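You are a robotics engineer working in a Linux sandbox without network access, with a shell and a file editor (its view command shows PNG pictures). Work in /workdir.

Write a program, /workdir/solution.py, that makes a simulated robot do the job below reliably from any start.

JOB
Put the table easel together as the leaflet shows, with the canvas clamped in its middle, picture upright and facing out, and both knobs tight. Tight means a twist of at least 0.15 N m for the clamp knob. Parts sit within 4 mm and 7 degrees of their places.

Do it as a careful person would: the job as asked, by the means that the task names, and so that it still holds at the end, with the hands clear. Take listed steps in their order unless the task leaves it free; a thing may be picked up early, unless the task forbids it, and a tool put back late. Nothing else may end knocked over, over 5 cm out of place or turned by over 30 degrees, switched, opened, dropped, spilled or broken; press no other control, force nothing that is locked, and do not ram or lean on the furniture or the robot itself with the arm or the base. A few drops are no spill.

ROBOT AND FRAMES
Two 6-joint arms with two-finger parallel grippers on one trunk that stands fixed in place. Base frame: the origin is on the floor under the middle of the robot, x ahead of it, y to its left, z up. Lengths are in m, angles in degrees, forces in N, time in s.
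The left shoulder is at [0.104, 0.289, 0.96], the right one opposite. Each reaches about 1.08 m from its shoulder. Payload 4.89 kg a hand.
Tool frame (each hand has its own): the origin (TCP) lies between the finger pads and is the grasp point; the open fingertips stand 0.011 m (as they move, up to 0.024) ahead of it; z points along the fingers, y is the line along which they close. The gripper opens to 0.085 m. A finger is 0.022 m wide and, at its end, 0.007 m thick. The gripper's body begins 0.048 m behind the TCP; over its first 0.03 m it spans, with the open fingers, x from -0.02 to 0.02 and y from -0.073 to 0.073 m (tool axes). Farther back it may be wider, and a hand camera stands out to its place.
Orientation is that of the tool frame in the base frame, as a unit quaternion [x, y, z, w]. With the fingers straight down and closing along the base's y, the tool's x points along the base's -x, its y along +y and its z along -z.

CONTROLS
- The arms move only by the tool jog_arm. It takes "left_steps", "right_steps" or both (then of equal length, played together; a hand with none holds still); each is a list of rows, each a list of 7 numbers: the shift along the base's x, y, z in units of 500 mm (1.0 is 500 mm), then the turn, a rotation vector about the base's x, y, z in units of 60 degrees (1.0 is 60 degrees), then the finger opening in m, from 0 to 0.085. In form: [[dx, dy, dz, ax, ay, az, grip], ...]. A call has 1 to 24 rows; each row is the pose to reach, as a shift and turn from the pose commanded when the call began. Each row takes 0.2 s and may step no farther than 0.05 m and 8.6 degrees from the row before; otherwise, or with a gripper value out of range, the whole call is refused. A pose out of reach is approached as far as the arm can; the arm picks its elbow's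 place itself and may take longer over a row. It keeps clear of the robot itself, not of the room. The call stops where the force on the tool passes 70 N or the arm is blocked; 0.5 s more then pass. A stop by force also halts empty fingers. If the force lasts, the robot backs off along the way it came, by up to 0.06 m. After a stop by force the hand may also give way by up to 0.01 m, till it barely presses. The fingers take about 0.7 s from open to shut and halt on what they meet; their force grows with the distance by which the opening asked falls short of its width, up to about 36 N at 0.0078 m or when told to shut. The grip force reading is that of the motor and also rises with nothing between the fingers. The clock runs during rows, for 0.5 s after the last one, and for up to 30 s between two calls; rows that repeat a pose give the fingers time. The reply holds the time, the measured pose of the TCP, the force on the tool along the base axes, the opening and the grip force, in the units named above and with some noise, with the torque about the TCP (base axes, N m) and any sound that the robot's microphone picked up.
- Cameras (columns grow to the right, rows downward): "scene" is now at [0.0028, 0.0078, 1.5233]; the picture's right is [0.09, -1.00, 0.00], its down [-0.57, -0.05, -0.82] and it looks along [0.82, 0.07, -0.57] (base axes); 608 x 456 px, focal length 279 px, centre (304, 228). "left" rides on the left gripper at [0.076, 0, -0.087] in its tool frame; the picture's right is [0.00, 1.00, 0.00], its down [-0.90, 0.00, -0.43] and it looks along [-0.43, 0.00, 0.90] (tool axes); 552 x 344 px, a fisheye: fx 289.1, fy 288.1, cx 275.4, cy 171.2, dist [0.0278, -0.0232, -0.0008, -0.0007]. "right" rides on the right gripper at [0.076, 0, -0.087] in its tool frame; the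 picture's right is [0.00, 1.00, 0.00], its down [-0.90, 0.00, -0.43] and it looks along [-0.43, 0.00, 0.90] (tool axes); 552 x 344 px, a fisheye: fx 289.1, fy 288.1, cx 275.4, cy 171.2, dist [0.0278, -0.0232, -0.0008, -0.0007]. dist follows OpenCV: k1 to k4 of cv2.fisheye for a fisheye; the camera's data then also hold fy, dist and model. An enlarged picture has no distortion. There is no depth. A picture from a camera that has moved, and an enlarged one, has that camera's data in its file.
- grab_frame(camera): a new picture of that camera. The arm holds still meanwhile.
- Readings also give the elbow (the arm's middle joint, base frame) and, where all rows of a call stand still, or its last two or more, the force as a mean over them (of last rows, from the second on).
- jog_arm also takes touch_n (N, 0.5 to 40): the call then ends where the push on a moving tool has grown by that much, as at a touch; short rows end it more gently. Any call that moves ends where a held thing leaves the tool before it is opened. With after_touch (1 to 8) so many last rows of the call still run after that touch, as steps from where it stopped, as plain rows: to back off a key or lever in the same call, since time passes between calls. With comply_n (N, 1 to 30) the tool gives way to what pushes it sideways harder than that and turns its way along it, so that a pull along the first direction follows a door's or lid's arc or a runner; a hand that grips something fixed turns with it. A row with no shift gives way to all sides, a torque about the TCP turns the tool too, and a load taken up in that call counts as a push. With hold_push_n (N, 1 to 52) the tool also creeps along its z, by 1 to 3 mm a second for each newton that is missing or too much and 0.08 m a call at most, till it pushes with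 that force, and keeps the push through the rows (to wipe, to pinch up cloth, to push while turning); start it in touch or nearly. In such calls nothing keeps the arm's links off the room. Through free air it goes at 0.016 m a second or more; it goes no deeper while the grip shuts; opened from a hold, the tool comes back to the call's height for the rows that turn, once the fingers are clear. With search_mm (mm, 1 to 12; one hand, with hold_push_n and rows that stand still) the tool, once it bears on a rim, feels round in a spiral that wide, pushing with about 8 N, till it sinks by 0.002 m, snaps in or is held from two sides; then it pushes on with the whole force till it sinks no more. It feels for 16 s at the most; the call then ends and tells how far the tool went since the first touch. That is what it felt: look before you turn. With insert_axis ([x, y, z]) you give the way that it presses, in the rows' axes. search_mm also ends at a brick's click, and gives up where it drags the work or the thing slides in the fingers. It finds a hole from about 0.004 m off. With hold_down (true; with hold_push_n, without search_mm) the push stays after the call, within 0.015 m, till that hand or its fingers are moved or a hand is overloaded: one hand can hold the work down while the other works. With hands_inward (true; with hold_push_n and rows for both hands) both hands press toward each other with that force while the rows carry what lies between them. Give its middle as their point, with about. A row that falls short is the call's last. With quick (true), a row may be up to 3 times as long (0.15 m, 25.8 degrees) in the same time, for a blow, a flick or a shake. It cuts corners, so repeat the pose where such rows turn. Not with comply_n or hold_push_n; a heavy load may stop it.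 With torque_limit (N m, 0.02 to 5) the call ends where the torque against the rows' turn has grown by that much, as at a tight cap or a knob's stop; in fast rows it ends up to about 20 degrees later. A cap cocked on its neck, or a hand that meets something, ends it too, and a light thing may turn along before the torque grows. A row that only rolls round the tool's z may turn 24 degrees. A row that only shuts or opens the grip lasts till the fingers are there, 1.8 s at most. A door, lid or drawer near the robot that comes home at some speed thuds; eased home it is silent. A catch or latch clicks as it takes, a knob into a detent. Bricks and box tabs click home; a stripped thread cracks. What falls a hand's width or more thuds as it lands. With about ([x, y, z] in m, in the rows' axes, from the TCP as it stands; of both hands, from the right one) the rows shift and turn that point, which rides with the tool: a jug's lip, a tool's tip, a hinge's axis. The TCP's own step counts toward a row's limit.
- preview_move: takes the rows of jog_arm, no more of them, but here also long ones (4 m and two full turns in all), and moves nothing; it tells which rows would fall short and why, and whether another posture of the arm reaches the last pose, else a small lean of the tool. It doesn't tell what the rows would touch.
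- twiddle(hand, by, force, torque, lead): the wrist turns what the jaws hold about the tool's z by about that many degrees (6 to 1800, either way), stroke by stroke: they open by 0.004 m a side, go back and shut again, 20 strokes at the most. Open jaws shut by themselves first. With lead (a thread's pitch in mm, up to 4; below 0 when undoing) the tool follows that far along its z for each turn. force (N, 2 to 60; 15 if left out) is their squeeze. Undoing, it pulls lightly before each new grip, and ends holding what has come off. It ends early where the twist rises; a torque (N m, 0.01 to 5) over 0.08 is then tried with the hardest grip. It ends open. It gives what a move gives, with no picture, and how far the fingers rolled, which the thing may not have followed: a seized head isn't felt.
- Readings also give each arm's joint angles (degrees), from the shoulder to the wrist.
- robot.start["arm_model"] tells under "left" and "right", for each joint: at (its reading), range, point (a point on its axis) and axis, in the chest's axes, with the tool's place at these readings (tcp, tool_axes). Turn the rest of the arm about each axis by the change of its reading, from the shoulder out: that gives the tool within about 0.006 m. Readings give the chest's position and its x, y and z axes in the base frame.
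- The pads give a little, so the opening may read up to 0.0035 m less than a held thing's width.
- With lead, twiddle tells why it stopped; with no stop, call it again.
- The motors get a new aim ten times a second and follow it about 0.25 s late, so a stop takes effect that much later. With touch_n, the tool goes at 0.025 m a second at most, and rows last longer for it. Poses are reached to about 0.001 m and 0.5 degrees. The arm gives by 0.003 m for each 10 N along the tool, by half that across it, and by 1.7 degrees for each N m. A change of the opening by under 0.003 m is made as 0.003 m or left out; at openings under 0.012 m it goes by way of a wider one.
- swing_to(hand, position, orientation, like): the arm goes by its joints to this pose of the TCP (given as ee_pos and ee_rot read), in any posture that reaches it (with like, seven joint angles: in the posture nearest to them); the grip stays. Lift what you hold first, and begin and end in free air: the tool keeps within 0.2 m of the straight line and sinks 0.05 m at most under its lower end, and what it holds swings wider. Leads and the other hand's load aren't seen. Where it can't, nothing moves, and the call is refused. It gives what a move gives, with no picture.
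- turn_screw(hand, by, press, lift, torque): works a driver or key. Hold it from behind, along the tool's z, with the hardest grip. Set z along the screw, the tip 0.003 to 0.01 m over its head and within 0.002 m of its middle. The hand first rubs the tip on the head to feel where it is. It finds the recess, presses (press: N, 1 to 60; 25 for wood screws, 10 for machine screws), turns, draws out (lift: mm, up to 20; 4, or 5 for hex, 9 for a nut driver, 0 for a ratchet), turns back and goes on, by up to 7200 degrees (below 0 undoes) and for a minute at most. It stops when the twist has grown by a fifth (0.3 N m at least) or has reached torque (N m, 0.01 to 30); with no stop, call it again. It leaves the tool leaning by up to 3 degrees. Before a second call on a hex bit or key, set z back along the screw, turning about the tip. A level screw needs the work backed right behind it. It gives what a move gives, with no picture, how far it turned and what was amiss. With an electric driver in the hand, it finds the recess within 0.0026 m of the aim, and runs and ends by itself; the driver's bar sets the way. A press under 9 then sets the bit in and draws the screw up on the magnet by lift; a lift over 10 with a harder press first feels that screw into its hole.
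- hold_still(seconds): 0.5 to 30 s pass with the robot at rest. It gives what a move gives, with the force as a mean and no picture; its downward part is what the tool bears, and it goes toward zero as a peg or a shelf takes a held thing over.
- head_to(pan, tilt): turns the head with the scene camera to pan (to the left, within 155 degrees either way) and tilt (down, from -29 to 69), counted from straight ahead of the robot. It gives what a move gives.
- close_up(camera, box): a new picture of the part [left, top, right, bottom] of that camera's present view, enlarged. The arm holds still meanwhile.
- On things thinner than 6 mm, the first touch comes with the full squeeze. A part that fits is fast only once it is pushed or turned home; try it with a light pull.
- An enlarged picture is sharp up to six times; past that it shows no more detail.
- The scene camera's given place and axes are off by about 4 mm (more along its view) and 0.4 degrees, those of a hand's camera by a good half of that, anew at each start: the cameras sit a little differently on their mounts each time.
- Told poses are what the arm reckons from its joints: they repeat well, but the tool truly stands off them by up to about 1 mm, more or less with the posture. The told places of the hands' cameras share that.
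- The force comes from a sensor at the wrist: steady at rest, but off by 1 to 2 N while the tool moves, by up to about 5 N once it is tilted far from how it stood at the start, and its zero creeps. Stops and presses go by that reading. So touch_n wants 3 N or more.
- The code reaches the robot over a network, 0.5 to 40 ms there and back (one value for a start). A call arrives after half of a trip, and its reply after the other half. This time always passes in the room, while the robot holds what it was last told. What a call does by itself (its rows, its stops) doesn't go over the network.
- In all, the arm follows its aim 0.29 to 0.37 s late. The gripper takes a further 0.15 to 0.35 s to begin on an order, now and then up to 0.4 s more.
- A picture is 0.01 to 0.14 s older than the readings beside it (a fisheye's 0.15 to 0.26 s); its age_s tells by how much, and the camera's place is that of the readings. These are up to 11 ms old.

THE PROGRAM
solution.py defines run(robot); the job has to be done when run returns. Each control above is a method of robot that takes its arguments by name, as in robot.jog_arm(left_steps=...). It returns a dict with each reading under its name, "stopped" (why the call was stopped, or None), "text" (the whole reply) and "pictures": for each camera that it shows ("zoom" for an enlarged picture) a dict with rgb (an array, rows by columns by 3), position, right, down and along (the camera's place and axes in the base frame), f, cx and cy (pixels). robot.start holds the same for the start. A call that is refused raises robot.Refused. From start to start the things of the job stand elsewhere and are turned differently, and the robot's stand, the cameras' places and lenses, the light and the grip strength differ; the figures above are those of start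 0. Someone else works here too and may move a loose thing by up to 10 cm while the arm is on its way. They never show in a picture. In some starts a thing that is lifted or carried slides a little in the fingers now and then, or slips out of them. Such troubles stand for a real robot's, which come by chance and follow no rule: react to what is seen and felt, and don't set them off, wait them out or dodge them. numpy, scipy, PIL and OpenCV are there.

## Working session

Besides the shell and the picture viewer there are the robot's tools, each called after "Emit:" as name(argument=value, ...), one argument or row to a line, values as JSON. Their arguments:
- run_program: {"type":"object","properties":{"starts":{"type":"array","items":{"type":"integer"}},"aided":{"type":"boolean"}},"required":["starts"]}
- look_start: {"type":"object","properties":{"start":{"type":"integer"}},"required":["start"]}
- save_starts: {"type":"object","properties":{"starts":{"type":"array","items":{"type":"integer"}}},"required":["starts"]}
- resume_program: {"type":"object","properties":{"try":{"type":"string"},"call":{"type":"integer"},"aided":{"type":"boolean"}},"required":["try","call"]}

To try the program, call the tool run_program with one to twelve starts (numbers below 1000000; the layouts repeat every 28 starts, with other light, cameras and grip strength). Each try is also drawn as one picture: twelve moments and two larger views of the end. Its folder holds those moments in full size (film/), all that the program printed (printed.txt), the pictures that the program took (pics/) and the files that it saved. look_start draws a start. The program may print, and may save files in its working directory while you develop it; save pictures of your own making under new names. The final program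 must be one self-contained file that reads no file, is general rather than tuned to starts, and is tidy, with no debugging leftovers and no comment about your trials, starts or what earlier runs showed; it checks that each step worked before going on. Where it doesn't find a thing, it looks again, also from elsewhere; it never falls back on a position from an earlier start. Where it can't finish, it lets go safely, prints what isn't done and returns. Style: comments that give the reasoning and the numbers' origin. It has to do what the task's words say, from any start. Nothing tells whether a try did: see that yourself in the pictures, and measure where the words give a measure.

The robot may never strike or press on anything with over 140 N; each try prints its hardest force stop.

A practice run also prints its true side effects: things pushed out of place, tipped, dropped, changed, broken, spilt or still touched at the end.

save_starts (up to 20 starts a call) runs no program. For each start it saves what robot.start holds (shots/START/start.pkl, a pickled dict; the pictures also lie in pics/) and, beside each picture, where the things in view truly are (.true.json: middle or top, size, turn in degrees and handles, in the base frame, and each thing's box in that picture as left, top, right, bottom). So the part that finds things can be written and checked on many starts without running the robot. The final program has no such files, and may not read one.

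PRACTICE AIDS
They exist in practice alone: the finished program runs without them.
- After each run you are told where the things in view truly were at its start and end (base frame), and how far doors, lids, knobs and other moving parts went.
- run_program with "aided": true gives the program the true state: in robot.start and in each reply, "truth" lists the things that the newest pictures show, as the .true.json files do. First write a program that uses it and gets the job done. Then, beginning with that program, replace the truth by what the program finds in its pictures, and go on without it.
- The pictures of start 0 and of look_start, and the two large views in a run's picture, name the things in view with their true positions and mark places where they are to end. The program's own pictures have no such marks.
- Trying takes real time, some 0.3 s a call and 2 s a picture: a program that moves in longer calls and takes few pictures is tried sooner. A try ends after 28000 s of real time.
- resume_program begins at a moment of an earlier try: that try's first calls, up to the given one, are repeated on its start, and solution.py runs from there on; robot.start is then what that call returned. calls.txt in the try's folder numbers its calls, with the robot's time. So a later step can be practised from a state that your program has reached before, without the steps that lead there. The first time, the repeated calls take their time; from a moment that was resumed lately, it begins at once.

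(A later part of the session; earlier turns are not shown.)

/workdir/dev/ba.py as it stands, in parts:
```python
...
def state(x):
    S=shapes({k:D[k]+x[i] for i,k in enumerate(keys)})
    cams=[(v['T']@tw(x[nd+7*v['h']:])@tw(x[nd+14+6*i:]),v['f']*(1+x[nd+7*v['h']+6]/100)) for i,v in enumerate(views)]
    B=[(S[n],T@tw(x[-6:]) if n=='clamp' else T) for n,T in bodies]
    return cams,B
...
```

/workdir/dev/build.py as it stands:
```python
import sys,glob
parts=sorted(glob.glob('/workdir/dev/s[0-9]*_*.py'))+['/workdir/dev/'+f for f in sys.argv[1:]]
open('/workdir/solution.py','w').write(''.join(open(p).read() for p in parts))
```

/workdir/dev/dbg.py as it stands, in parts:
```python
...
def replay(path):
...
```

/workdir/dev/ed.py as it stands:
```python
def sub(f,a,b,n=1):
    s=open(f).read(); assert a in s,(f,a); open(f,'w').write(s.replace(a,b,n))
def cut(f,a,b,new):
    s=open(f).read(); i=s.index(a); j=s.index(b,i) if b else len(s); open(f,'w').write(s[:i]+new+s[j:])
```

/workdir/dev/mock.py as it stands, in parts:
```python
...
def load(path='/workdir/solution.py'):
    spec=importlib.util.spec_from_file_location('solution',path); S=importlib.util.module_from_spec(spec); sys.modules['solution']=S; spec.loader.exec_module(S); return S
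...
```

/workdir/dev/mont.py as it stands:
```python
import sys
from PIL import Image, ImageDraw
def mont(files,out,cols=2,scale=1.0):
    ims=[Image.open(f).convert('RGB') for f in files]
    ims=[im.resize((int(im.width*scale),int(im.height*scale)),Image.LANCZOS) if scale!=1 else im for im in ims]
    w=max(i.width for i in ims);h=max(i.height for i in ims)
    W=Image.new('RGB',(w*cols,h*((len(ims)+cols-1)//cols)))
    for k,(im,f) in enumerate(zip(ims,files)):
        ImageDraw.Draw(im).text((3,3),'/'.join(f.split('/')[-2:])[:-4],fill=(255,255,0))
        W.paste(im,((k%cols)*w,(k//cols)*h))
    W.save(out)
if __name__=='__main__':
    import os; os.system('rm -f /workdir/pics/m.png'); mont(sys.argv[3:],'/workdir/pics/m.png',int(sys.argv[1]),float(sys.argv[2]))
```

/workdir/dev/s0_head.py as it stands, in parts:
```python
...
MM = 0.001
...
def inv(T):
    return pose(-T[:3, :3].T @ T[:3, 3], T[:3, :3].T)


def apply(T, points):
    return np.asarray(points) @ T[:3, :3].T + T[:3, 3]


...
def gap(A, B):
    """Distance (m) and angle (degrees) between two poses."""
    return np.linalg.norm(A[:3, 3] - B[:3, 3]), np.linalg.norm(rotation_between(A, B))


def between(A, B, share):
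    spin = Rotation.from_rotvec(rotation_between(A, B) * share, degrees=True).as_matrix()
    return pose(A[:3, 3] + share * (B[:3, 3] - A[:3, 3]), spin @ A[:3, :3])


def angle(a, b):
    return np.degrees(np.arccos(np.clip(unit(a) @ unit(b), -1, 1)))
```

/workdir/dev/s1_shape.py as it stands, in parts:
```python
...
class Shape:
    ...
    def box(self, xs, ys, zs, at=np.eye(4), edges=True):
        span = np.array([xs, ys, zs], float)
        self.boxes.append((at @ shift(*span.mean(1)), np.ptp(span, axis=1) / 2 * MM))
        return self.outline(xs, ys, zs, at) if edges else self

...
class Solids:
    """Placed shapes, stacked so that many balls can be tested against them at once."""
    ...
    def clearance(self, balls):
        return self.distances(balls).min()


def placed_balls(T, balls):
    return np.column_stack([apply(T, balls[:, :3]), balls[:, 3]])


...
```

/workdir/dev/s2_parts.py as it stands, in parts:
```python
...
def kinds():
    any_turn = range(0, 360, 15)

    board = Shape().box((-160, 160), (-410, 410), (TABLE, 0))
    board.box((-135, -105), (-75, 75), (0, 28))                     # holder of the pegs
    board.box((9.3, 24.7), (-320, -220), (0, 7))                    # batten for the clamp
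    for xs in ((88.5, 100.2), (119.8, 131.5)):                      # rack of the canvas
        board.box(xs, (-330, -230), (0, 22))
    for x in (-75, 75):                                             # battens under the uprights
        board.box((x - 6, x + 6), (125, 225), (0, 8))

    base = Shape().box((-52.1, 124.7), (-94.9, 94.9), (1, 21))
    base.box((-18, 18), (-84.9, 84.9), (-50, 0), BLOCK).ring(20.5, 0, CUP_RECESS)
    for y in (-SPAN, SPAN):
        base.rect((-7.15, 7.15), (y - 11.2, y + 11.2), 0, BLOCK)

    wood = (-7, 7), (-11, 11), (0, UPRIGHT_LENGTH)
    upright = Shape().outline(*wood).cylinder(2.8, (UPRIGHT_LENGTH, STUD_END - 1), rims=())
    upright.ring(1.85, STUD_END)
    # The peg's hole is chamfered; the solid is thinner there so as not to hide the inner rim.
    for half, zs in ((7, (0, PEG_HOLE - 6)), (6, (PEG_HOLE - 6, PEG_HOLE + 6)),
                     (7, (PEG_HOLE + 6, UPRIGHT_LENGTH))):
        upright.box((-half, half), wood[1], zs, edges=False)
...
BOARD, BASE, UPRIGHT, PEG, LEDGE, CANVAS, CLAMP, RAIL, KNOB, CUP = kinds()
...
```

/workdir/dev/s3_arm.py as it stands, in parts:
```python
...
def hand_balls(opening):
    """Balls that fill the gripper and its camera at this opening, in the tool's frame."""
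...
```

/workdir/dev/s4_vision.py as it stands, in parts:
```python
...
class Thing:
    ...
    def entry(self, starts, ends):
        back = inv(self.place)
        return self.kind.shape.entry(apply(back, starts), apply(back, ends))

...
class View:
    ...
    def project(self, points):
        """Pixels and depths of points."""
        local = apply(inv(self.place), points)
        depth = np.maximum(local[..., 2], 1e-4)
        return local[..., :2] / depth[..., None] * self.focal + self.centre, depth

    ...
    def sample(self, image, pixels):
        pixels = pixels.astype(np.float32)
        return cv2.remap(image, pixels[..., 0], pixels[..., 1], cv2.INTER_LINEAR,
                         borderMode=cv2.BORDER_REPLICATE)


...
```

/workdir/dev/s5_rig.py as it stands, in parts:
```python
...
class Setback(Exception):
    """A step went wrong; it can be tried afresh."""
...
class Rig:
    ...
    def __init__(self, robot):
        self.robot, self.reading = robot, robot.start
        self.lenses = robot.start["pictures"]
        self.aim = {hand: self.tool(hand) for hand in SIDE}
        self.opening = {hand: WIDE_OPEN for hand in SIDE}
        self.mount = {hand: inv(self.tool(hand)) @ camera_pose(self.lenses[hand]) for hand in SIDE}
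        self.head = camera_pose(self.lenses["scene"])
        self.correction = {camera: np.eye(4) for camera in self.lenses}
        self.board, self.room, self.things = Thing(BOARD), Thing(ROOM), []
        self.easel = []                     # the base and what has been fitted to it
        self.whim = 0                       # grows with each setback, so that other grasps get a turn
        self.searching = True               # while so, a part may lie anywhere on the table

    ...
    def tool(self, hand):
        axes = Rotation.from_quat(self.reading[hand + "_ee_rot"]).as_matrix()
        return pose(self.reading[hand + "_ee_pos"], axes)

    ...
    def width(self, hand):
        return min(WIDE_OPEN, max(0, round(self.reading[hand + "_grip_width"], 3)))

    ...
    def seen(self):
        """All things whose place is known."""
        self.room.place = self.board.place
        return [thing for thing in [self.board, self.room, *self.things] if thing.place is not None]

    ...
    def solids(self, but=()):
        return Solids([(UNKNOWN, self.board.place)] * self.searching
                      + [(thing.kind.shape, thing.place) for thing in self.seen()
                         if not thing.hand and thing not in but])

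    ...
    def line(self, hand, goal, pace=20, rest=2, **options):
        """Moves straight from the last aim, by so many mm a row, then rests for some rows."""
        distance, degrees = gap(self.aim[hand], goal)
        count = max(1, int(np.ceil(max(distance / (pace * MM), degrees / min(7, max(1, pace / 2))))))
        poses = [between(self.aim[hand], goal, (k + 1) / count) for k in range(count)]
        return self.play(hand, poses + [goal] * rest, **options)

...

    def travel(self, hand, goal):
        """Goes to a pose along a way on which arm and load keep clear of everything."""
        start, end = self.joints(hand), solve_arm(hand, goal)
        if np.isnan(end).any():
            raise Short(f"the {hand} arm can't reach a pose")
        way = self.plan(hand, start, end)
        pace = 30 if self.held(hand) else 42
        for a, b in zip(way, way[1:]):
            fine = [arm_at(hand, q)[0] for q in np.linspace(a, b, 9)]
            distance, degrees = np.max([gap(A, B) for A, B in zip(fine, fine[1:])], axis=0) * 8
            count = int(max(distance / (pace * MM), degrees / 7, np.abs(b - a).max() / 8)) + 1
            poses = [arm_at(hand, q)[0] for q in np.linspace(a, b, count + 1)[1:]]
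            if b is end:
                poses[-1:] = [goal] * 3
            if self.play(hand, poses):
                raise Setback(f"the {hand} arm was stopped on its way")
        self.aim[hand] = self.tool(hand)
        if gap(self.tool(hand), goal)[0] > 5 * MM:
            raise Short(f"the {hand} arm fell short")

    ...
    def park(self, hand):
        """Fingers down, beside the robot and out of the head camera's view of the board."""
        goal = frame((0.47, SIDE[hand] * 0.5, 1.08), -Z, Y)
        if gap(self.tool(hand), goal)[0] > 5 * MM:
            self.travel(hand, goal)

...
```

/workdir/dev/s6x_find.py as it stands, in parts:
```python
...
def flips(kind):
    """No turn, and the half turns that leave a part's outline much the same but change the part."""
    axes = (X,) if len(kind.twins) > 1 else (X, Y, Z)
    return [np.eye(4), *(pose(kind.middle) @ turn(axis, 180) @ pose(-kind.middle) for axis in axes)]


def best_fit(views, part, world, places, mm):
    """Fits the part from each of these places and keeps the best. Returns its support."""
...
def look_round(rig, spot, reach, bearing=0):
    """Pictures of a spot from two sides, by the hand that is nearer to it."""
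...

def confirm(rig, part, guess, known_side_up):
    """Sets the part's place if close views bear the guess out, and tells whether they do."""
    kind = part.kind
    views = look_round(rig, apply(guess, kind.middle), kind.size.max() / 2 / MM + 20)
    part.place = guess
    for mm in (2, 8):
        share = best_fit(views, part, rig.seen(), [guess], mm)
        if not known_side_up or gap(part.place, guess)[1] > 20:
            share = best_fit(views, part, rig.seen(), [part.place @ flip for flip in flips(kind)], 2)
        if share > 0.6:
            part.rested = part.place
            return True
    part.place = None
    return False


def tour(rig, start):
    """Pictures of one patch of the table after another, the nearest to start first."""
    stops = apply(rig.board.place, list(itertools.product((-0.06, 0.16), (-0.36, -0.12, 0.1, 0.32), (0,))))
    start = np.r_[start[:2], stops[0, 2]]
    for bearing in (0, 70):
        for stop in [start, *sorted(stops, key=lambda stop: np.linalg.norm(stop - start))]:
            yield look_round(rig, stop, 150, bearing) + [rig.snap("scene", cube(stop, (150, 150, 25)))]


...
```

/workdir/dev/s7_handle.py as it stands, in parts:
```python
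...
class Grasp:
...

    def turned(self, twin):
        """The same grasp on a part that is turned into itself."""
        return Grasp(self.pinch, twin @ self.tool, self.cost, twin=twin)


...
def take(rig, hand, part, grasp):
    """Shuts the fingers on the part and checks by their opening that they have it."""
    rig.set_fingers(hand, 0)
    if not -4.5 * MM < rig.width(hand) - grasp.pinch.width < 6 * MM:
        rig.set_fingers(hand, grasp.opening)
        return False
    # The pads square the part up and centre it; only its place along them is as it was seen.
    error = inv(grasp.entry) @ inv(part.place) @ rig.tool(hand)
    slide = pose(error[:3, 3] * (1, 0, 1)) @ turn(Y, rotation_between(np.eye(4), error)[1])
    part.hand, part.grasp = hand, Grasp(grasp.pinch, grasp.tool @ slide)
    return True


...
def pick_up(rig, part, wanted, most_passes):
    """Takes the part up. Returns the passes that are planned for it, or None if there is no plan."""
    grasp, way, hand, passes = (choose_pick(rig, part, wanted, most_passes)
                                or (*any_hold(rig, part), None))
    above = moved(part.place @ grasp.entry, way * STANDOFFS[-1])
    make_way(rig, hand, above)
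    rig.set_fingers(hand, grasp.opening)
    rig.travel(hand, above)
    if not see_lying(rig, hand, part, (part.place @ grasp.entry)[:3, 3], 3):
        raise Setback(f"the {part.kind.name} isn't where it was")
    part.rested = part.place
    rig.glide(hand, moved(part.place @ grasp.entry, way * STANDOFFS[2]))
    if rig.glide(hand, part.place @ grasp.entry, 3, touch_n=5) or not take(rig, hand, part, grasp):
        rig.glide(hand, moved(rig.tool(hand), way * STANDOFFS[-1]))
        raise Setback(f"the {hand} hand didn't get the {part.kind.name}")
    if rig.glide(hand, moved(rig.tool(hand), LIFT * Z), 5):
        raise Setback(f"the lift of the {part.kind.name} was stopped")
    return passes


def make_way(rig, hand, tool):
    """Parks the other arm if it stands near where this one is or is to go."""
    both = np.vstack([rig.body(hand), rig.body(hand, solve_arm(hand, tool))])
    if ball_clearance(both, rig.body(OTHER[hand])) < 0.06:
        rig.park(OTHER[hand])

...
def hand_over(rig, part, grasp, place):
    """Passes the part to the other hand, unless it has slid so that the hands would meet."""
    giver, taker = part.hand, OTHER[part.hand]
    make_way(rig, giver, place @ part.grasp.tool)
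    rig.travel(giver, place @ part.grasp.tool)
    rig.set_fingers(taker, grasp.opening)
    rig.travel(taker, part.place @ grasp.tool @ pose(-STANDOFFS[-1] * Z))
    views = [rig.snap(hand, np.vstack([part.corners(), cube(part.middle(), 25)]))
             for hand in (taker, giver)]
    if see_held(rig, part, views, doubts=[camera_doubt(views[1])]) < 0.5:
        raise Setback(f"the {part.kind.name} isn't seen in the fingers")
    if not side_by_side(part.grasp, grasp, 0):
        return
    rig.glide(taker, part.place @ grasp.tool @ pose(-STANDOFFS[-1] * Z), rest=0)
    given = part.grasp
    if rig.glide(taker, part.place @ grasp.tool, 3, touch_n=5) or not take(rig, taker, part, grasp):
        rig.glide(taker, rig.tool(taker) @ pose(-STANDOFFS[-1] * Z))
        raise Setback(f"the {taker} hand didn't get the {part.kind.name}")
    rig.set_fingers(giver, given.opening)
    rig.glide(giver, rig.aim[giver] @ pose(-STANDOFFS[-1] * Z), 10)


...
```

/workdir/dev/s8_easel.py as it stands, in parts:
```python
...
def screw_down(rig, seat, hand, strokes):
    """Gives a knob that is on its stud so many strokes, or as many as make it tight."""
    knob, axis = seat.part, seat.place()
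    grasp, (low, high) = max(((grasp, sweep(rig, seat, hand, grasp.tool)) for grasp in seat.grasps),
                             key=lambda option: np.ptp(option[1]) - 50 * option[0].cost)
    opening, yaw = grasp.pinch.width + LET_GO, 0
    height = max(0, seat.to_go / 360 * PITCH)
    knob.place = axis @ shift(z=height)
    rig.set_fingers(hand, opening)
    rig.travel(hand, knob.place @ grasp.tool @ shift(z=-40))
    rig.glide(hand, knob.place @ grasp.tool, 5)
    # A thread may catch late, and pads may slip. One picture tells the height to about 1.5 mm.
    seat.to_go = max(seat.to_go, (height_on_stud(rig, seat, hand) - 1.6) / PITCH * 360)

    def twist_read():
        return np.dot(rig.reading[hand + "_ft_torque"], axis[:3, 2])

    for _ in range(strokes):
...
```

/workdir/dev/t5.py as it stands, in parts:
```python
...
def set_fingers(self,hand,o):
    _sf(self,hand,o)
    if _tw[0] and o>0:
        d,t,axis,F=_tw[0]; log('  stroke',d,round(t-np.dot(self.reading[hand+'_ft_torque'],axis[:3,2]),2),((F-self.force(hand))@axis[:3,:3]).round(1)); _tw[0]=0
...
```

View /workdir/pics/m.png

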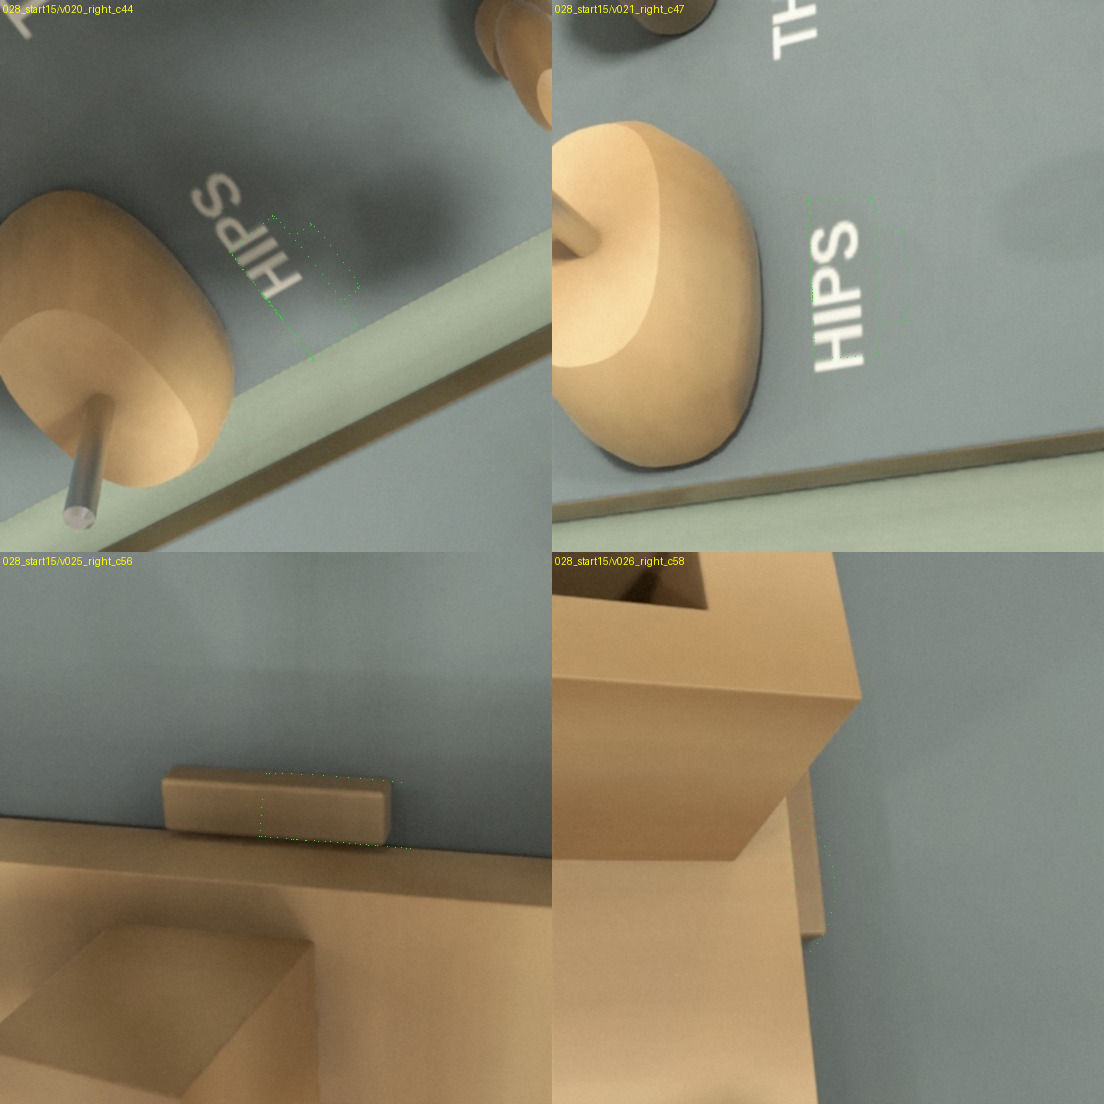

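```bash
cd /workdir/dev; cat > /tmp/a.py <<'E'
import sys; sys.path.insert(0,'/workdir/dev')
from mock import *
import glob,cv2
S=load(); S.SAVE=False
st=pickle.load(open('/workdir/runs/028_start15/state.pkl','rb')); B=st['board']
out=[]
for f in sorted(glob.glob('/workdir/runs/028_start15/r00[2-7]*.pkl')):
    rig,views,ex=S.replay(f); v=views[0]; v.place=v.place@st['correction'][v.camera]
    g=np.stack([*np.meshgrid(np.arange(150,-80,-.5),np.arange(125,-125,-.5),indexing='ij')],-1)
    g=np.dstack([g,np.full(g.shape[:2],8.)])/1000
    px,_=v.project(S.apply(B,g)); im=np.ascontiguousarray(v.sample(v.rgb,px).astype(np.uint8))
    im[((px<0)|(px>v.size)).any(-1)]=0
    for x in range(-80,151,20): cv2.line(im,(0,(150-x)*2),(6,(150-x)*2),(255,255,0)); cv2.putText(im,str(x),(8,(150-x)*2+4),0,.35,(255,255,0))
    for y in range(-120,121,20): cv2.line(im,((125-y)*2,0),((125-y)*2,6),(255,255,0)); cv2.putText(im,str(y),((125-y)*2-10,16),0,.35,(255,255,0))
    out.append(im)
cv2.imwrite('/workdir/pics/m.png',np.vstack([np.hstack(out[:3]),np.hstack(out[3:])])[...,::-1])
E
PYTHONPATH=.:$PYTHONPATH python3 /tmp/a.py
```

```text
(no output)
```

View /workdir/pics/m.png

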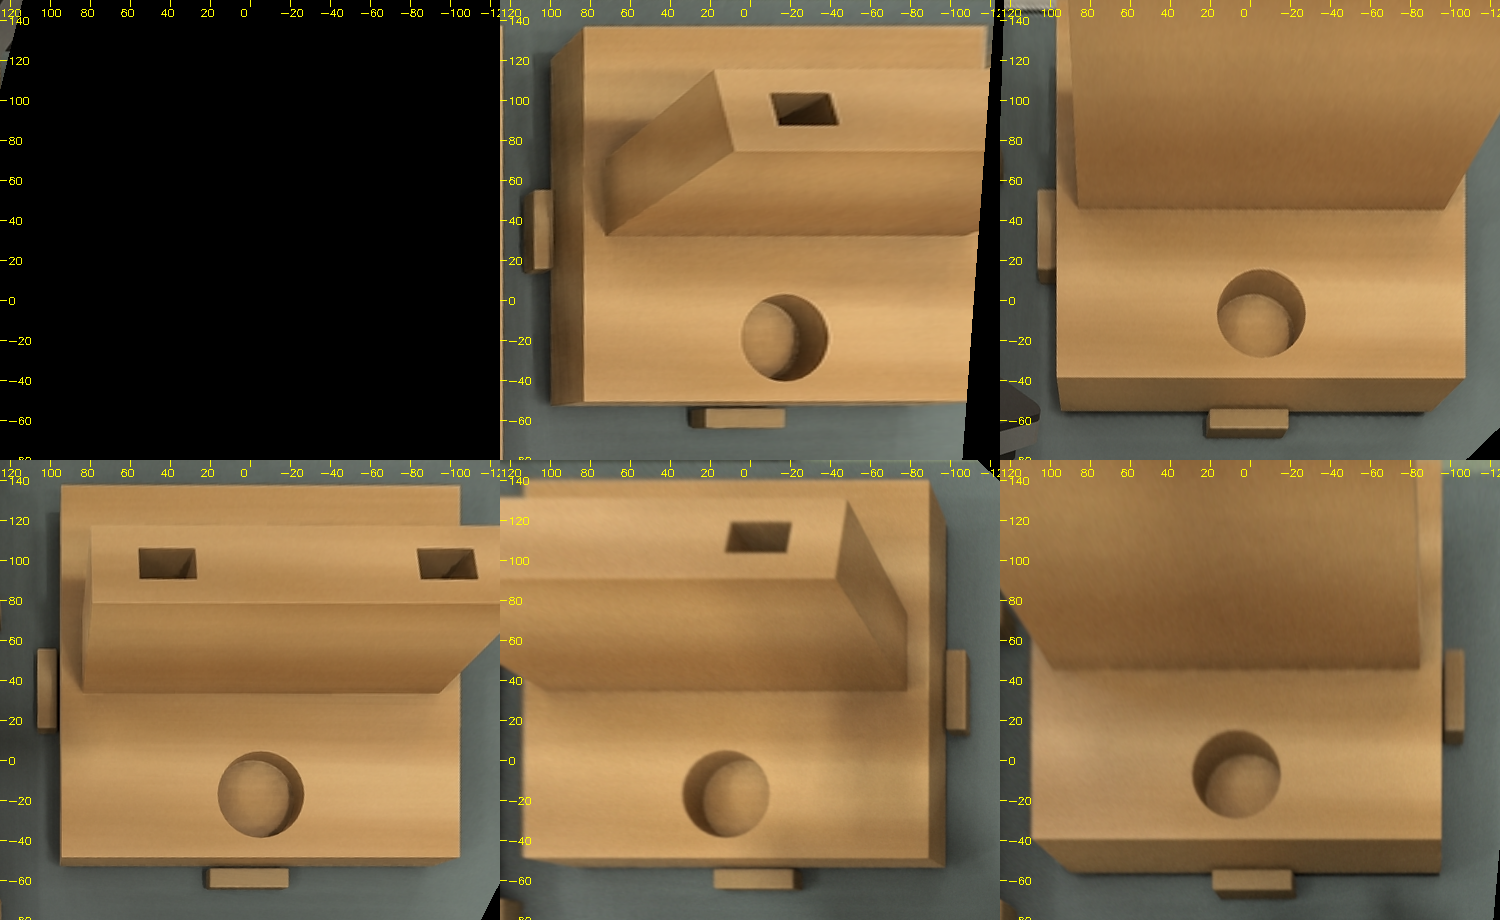

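```bash
cd /workdir/dev; ls ../runs/028_start26/v*_c{7,8,9,10,11}?.jpg | tr '\n' ' '; python3 mont.py 3 0.85 $(ls ../runs/028_start26/v*_c{8,9,10}?.jpg | head -6)
```

```text
../runs/028_start26/v023_right_c71.jpg ../runs/028_start26/v024_right_c89.jpg ../runs/028_start26/v025_right_c91.jpg ../runs/028_start26/v026_right_c95.jpg ../runs/028_start26/v027_right_c102.jpg ../runs/028_start26/v028_right_c104.jpg ../runs/028_start26/v029_right_c106.jpg ../runs/028_start26/v030_right_c108.jpg ../runs/028_start26/v031_scene_c109.jpg ../runs/028_start26/v032_right_c111.jpg ../runs/028_start26/v033_right_c113.jpg ../runs/028_start26/v034_right_c116.jpg 
```

View /workdir/pics/m.png

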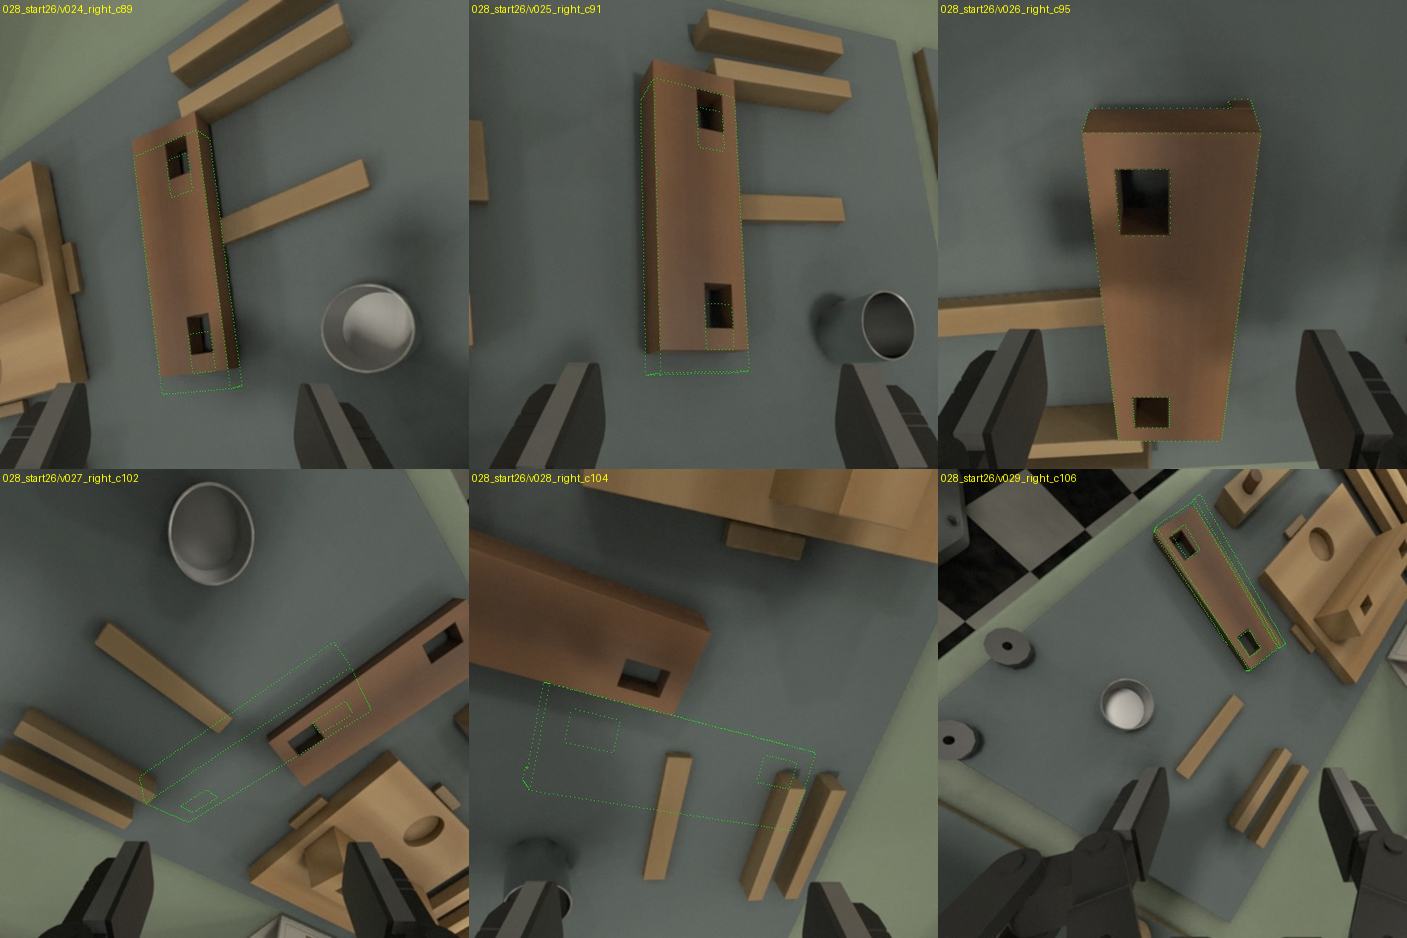

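```bash
cd /workdir/dev; cat > /tmp/e.py <<'E'
from ed import *
sub('s2_parts.py','''        board.box((x - 6, x + 6), (125, 225), (0, 8))
''','''        board.box((x - 6, x + 6), (125, 225), (0, 8))
    for xs in ((-63.5, -54), (126.5, 136)):                         # cleats round the base
        board.box(xs, (-20, 20), (0, 8))
    for ys in ((-106.7, -97.2), (97.2, 106.7)):
        board.box((16, 56), ys, (0, 8))
''')
sub('s5_rig.py','''    def travel(self, hand, goal):''','''    def ready_fingers(self, hand, opening):
        """Sets empty fingers for their next task, away from whatever stands between or beside them."""
        swept = [hand_balls(round(width, 3)) for width in np.linspace(self.width(hand), opening, 5)]
        if self.solids().clearance(placed_balls(self.tool(hand), np.vstack(swept))) < 4 * MM:
            self.park(hand)
        self.set_fingers(hand, opening)

    def travel(self, hand, goal):''')
sub('s7_handle.py','''    rig.set_fingers(hand, grasp.opening)
    rig.travel(hand, above)''','''    rig.ready_fingers(hand, grasp.opening)
    rig.travel(hand, above)''')
sub('s7_handle.py','''    rig.set_fingers(taker, grasp.opening)
    rig.travel(taker''','''    rig.ready_fingers(taker, grasp.opening)
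    rig.travel(taker''')
sub('s8_easel.py','''    rig.set_fingers(hand, opening)
    rig.travel(hand, knob.place''','''    rig.ready_fingers(hand, opening)
    rig.travel(hand, knob.place''')
sub('s8_easel.py','''    rig.set_fingers(hand, 0)
    for peg in''','''    rig.ready_fingers(hand, 0)
    for peg in''')
sub('s7_handle.py','''    def turned(self, twin):''','''    def jam(self):
        """How much wider the part is between the pads' edges as long as it hasn't turned."""
        skew = np.radians(angle(self.tool[:3, 1], self.entry[:3, 1]))
        return self.pinch.width * (1 / np.cos(skew) - 1) + 22 * MM * np.tan(skew)

    def turned(self, twin):''')
sub('s7_handle.py','''grasp.pinch.width < 6 * MM:
        rig.set_fingers''','''grasp.pinch.width < 6 * MM + grasp.jam():
        rig.set_fingers''')
sub('s7_handle.py','''        raise Setback(f"the lift of the {part.kind.name} was stopped")
    return passes
''','''        raise Setback(f"the lift of the {part.kind.name} was stopped")
    excess = rig.width(hand) - grasp.pinch.width
    if min(excess, grasp.jam()) > 1.5 * MM and part.kind is not CANVAS:
        # Friction keeps a broad part askew. That hold only serves to move it to a better place.
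        askew = between(grasp.tool, grasp.entry, min(1, excess / grasp.jam()))
        part.grasp = part.grasp.turned(askew @ inv(grasp.tool))
        return None
    return passes
''')
cut('s6x_find.py','def confirm(','def tour(','''def rests(rig, part):
    """Whether the part bears on something and is sunk in nothing, as far as a fit can tell."""
    others = Solids([(thing.kind.shape, thing.place) for thing in rig.seen() if thing is not part])
    points = apply(part.place, part.kind.shape.points)
    return abs(others.clearance(np.column_stack([points, np.zeros(len(points))]))) < 5 * MM


def confirm(rig, part, guess, expected):
    """Sets the part's place if close views bear the guess out, and tells whether they do.

    A part that wasn't expected there may also lie on another side, and must rest on something.
    """
    kind, results = part.kind, []
    views = look_round(rig, apply(guess, kind.middle), kind.size.max() / 2 / MM + 20)
    part.place = guess
    # True fits have a support of 0.7 to 0.9; print and stray edges reach 0.65 at the most.
    for mm in (2, 5, 8):
        share = best_fit(views, part, rig.seen(), [guess], mm)
        if not expected or gap(part.place, guess)[1] > 20:
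            share = best_fit(views, part, rig.seen(), [part.place @ flip for flip in flips(kind)], 2)
        if share > 0.6 and (expected or rests(rig, part)):
            results.append((share, part.place))
            if share > 0.75:
                break
    if not results:
        part.place = None
        return False
    part.place = part.rested = max(results, key=lambda result: result[0])[1]
    return True


''')
E
PYTHONPATH=. python3 /tmp/e.py; cat ed.py; grep -n "def tour" -B4 s6x_find.py; python3 build.py dbg.py t3.py t5.py t10.py
```

```text
def sub(f,a,b,n=1):
    s=open(f).read(); assert a in s,(f,a); open(f,'w').write(s.replace(a,b,n))
def cut(f,a,b,new):
    s=open(f).read(); i=s.index(a); j=s.index(b,i) if b else len(s); open(f,'w').write(s[:i]+new+s[j:])
234-    part.place = part.rested = max(results, key=lambda result: result[0])[1]
235-    return True
236-
237-
238:def tour(rig, start):
```

Emit:
run_program(
  starts=[0,3,6,15,7,13],
  aided=true,
)

```text
start 0: the program ran to its end; ended at 372 s after 136 calls; force stops 0; side effects: ea knob1 on the floor; ea canvas on the floor; picture: runs/029_start0/film.png
truly, at the start (base frame, m): easel upright middle [0.785, 0.406, 0.757], turned -90.0 degrees; ledge peg middle [0.665, 0.251, 0.768], turned -90.0 degrees; easel upright middle [0.785, 0.346, 0.757], turned -90.0 degrees; ledge peg middle [0.665, 0.151, 0.768], turned -90.0 degrees; easel ledge middle [0.755, 0.477, 0.753], turned 0.0 degrees; painted canvas middle [0.895, -0.079, 0.807], turned -90.0 degrees; canvas clamp middle [0.754, -0.134, 0.753], turned -106.0 degrees; easel top rail middle [0.755, 0.566, 0.748], turned 0.0 degrees; rinsing cup middle [0.737, 0.008, 0.763], turned -155.0 degrees; clamp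 knob middle [0.637, -0.103, 0.75], turned 14.0 degrees; manikin hand middle [0.755, -0.284, 0.764], turned -90.0 degrees
truly, at the end (base frame, m): easel upright middle [0.785, 0.406, 0.757], turned -90.0 degrees; ledge peg middle [0.665, 0.251, 0.768], turned -90.0 degrees; easel upright middle [0.785, 0.346, 0.757], turned -90.0 degrees; ledge peg middle [0.665, 0.151, 0.768], turned -90.0 degrees; easel ledge middle [0.755, 0.477, 0.753], turned 0.0 degrees; painted canvas middle [-0.09, -0.562, 0.065], turned -173.0 degrees; canvas clamp middle [0.754, -0.134, 0.753], turned -106.0 degrees; easel top rail middle [0.755, 0.566, 0.748], turned 0.0 degrees; rinsing cup middle [0.737, 0.008, 0.763], turned -155.0 degrees; clamp knob middle [0.637, -0.103, 0.75], turned 14.0 degrees; clamp knob middle [0.502, 0.568, 0.022], turned 62.0 degrees; manikin hand middle [0.755, -0.284, 0.764], turned -90.0 degrees; manikin hips middle [0.855, -0.274, 0.777], turned -90.0 degrees; manikin forearm middle [0.755, -0.349, 0.77], turned -90.0 degrees; manikin waist middle [0.673, -0.379, 0.751], turned -90.0 degrees; manikin thigh middle [0.855, -0.351, 0.788], turned -90.0 degrees

start 3: the program ran to its end; ended at 263 s after 99 calls; force stops 0; side effects: ea knob1 on the floor; ea canvas on the floor; picture: runs/029_start3/film.png
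truly, at the start (base frame, m): easel upright middle [0.835, 0.356, 0.757], turned -90.0 degrees; ledge peg middle [0.715, 0.201, 0.768], turned -90.0 degrees; easel upright middle [0.835, 0.296, 0.757], turned -90.0 degrees; ledge peg middle [0.715, 0.101, 0.768], turned -90.0 degrees; easel ledge middle [0.805, 0.427, 0.753], turned 0.0 degrees; painted canvas middle [0.945, -0.129, 0.807], turned -90.0 degrees; canvas clamp middle [0.755, -0.19, 0.75], turned -178.0 degrees; easel top rail middle [0.805, 0.516, 0.748], turned 0.0 degrees; rinsing cup middle [0.696, -0.083, 0.763], turned -81.0 degrees; clamp knob middle [0.782, -0.129, 0.75], turned 76.0 degrees; manikin hand middle [0.805, -0.334, 0.764], turned -90.0 degrees; manikin waist middle [0.723, -0.429, 0.751], turned -90.0 degrees; easel parts board middle [0.835, 0.151, 0.75], turned -90.0 degrees; manikin forearm middle [0.805, -0.399, 0.77], turned -90.0 degrees; easel base middle [0.872, 0.151, 0.776], turned -90.0 degrees
truly, at the end (base frame, m): easel upright middle [0.835, 0.356, 0.757], turned -90.0 degrees; ledge peg middle [0.715, 0.201, 0.768], turned -90.0 degrees; easel upright middle [0.835, 0.296, 0.757], turned -90.0 degrees; ledge peg middle [0.715, 0.101, 0.768], turned -90.0 degrees; easel ledge middle [0.805, 0.427, 0.753], turned 0.0 degrees; painted canvas middle [0.907, -0.498, 0.065], turned -179.0 degrees; canvas clamp middle [0.755, -0.19, 0.75], turned -178.0 degrees; easel top rail middle [0.805, 0.516, 0.748], turned 0.0 degrees; rinsing cup middle [0.696, -0.083, 0.763], turned -81.0 degrees; clamp knob middle [0.782, -0.129, 0.75], turned 76.0 degrees; clamp knob middle [0.585, -0.098, 0.054], turned -124.0 degrees; manikin waist middle [0.723, -0.429, 0.751],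 turned -90.0 degrees

start 6: the program ran to its end; ended at 386 s after 139 calls; force stops 0; side effects: ea canvas on the floor; ea clamp on the floor; picture: runs/029_start6/film.png
truly, at the start (base frame, m): easel upright middle [0.835, 0.306, 0.757], turned -90.0 degrees; ledge peg middle [0.715, 0.151, 0.768], turned -90.0 degrees; easel upright middle [0.835, 0.246, 0.757], turned -90.0 degrees; ledge peg middle [0.715, 0.051, 0.768], turned -90.0 degrees; easel ledge middle [0.805, 0.377, 0.753], turned 0.0 degrees; painted canvas middle [0.945, -0.179, 0.807], turned -90.0 degrees; canvas clamp middle [1.005, -0.133, 0.745], turned -93.0 degrees; easel top rail middle [0.805, 0.466, 0.748], turned 0.0 degrees; rinsing cup middle [0.789, -0.056, 0.763], turned 94.0 degrees; clamp knob middle [0.775, -0.125, 0.75], turned 30.0 degrees; clamp knob middle [0.684, -0.143, 0.75], turned -19.0 degrees; manikin hand middle [0.805, -0.384, 0.764], turned -90.0 degrees; manikin waist middle [0.723, -0.479, 0.751], turned -90.0 degrees; manikin forearm middle [0.805, -0.449, 0.77], turned -90.0 degrees; manikin hips middle [0.905, -0.374, 0.777], turned -90.0 degrees; manikin upper arm middle [0.805, -0.514, 0.776], turned -90.0 degrees
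truly, at the end (base frame, m): easel upright middle [0.835, 0.306, 0.757], turned -90.0 degrees; ledge peg middle [0.715, 0.151, 0.768], turned -90.0 degrees; easel upright middle [0.835, 0.246, 0.757], turned -90.0 degrees; ledge peg middle [0.715, 0.051, 0.768], turned -90.0 degrees; easel ledge middle [0.805, 0.377, 0.753], turned 0.0 degrees; painted canvas middle [-0.039, -0.493, 0.08], turned -17.0 degrees; canvas clamp middle [0.523, -0.863, 0.015], turned 16.0 degrees; easel top rail middle [0.805, 0.466, 0.748], turned 0.0 degrees; rinsing cup middle [0.789, -0.056, 0.763], turned 94.0 degrees; clamp knob middle [0.775, -0.125, 0.75], turned 30.0 degrees; clamp knob middle [0.684, -0.143, 0.75], turned -19.0 degrees; easel parts board middle [0.835, 0.101, 0.75], turned -90.0 degrees; easel base middle [0.871, 0.101, 0.776], turned -90.0 degrees; manikin waist middle [0.723, -0.479, 0.751], turned -90.0 degrees

start 15: the program ran to its end; ended at 291 s after 106 calls; force stops 0; side effects: ea knob1 on the floor; ea canvas on the floor; picture: runs/029_start15/film.png
truly, at the start (base frame, m): easel upright middle [0.785, 0.356, 0.757], turned -90.0 degrees; ledge peg middle [0.665, 0.201, 0.768], turned -90.0 degrees; easel upright middle [0.785, 0.296, 0.757], turned -90.0 degrees; ledge peg middle [0.665, 0.101, 0.768], turned -90.0 degrees; easel ledge middle [0.755, 0.427, 0.753], turned 0.0 degrees; painted canvas middle [0.895, -0.129, 0.807], turned -90.0 degrees; canvas clamp middle [0.747, -0.153, 0.75], turned 94.0 degrees; easel top rail middle [0.755, 0.516, 0.748], turned 0.0 degrees; rinsing cup middle [0.661, -0.228, 0.763], turned 127.0 degrees; clamp knob middle [0.663, -0.161, 0.75], turned 142.0 degrees; clamp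 knob middle [0.958, -0.08, 0.743], turned 50.0 degrees; manikin hand middle [0.755, -0.334, 0.764], turned -90.0 degrees; manikin waist middle [0.673, -0.429, 0.751], turned -90.0 degrees; manikin forearm middle [0.755, -0.399, 0.77], turned -90.0 degrees; manikin hips middle [0.855, -0.324, 0.777], turned -90.0 degrees; easel parts board middle [0.785, 0.151, 0.75], turned -90.0 degrees
truly, at the end (base frame, m): easel upright middle [0.785, 0.356, 0.757], turned -90.0 degrees; ledge peg middle [0.665, 0.201, 0.768], turned -90.0 degrees; easel upright middle [0.785, 0.296, 0.757], turned -90.0 degrees; ledge peg middle [0.665, 0.101, 0.768], turned -90.0 degrees; easel ledge middle [0.755, 0.427, 0.753], turned 0.0 degrees; painted canvas middle [-0.096, -0.466, 0.065], turned 177.0 degrees; canvas clamp middle [0.747, -0.153, 0.75], turned 94.0 degrees; easel top rail middle [0.755, 0.516, 0.748], turned 0.0 degrees; rinsing cup middle [0.661, -0.228, 0.763], turned 127.0 degrees; clamp knob middle [0.663, -0.161, 0.75], turned 142.0 degrees; clamp knob middle [-0.413, 0.44, 0.041], turned -104.0 degrees; manikin waist middle [0.673, -0.429, 0.751], turned -90.0 degrees; manikin upper arm middle [0.755, -0.464, 0.776], turned -90.0 degrees; manikin forearm middle [0.755, -0.399, 0.77], turned -90.0 degrees

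start 7: the program ran to its end; ended at 265 s after 101 calls; force stops 0; side effects: ea canvas on the floor; ea clamp on the floor; picture: runs/029_start7/film.png
truly, at the start (base frame, m): easel upright middle [0.885, 0.356, 0.757], turned -90.0 degrees; ledge peg middle [0.765, 0.201, 0.768], turned -90.0 degrees; easel upright middle [0.885, 0.296, 0.757], turned -90.0 degrees; ledge peg middle [0.765, 0.101, 0.768], turned -90.0 degrees; easel ledge middle [0.855, 0.427, 0.753], turned 0.0 degrees; painted canvas middle [0.995, -0.129, 0.807], turned -90.0 degrees; canvas clamp middle [0.943, -0.178, 0.75], turned -86.0 degrees; easel top rail middle [0.855, 0.516, 0.748], turned 0.0 degrees; rinsing cup middle [0.77, -0.099, 0.763], turned 38.0 degrees; clamp knob middle [0.848, -0.158, 0.75], turned 81.0 degrees; clamp knob middle [0.73, -0.024, 0.75], turned 42.0 degrees; manikin hand middle [0.855, -0.334, 0.764], turned -90.0 degrees
truly, at the end (base frame, m): easel upright middle [0.885, 0.356, 0.757], turned -90.0 degrees; ledge peg middle [0.765, 0.201, 0.768], turned -90.0 degrees; easel upright middle [0.885, 0.296, 0.757], turned -90.0 degrees; ledge peg middle [0.765, 0.101, 0.768], turned -90.0 degrees; easel ledge middle [0.855, 0.427, 0.753], turned 0.0 degrees; painted canvas middle [1.113, -0.627, 0.008], turned 2.0 degrees; canvas clamp middle [0.47, 0.184, 0.011], turned 7.0 degrees; easel top rail middle [0.855, 0.516, 0.748], turned 0.0 degrees; rinsing cup middle [0.77, -0.099, 0.763], turned 38.0 degrees; clamp knob middle [0.848, -0.158, 0.75], turned 81.0 degrees; clamp knob middle [0.73, -0.024, 0.75], turned 42.0 degrees; easel base middle [0.922, 0.151, 0.776], turned -90.0 degrees; easel parts board middle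 [0.885, 0.151, 0.75], turned -90.0 degrees; manikin hand middle [0.855, -0.334, 0.764], turned -90.0 degrees; manikin hips middle [0.955, -0.324, 0.777], turned -90.0 degrees; easel leaflet middle [1.154, 0.372, 0.863], turned -90.0 degrees

start 13: the program ran to its end; ended at 284 s after 104 calls; force stops 0; side effects: ea knob0 on the floor; ea canvas on the floor; picture: runs/029_start13/film.png
truly, at the start (base frame, m): easel upright middle [0.885, 0.406, 0.757], turned -90.0 degrees; ledge peg middle [0.765, 0.251, 0.768], turned -90.0 degrees; easel upright middle [0.885, 0.346, 0.757], turned -90.0 degrees; ledge peg middle [0.765, 0.151, 0.768], turned -90.0 degrees; easel ledge middle [0.855, 0.477, 0.753], turned 0.0 degrees; painted canvas middle [0.995, -0.079, 0.807], turned -90.0 degrees; canvas clamp middle [0.849, -0.147, 0.75], turned -95.0 degrees; easel top rail middle [0.855, 0.566, 0.748], turned 0.0 degrees; rinsing cup middle [0.73, -0.145, 0.763], turned -161.0 degrees; clamp knob middle [0.869, -0.003, 0.75], turned 103.0 degrees; easel parts board middle [0.885, 0.201, 0.75], turned -90.0 degrees; manikin hand middle [0.855, -0.284, 0.764], turned -90.0 degrees
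truly, at the end (base frame, m): easel upright middle [0.885, 0.406, 0.757], turned -90.0 degrees; ledge peg middle [0.765, 0.251, 0.768], turned -90.0 degrees; easel upright middle [0.885, 0.346, 0.757], turned -90.0 degrees; ledge peg middle [0.765, 0.151, 0.768], turned -90.0 degrees; easel ledge middle [0.855, 0.477, 0.753], turned 0.0 degrees; painted canvas middle [-0.506, -0.498, 0.08], turned -179.0 degrees; canvas clamp middle [0.849, -0.147, 0.75], turned -95.0 degrees; easel top rail middle [0.855, 0.566, 0.748], turned 0.0 degrees; rinsing cup middle [0.73, -0.145, 0.763], turned -161.0 degrees; clamp knob middle [1.003, 0.319, 0.024], turned 87.0 degrees; clamp knob middle [0.869, -0.003, 0.75], turned 103.0 degrees
```

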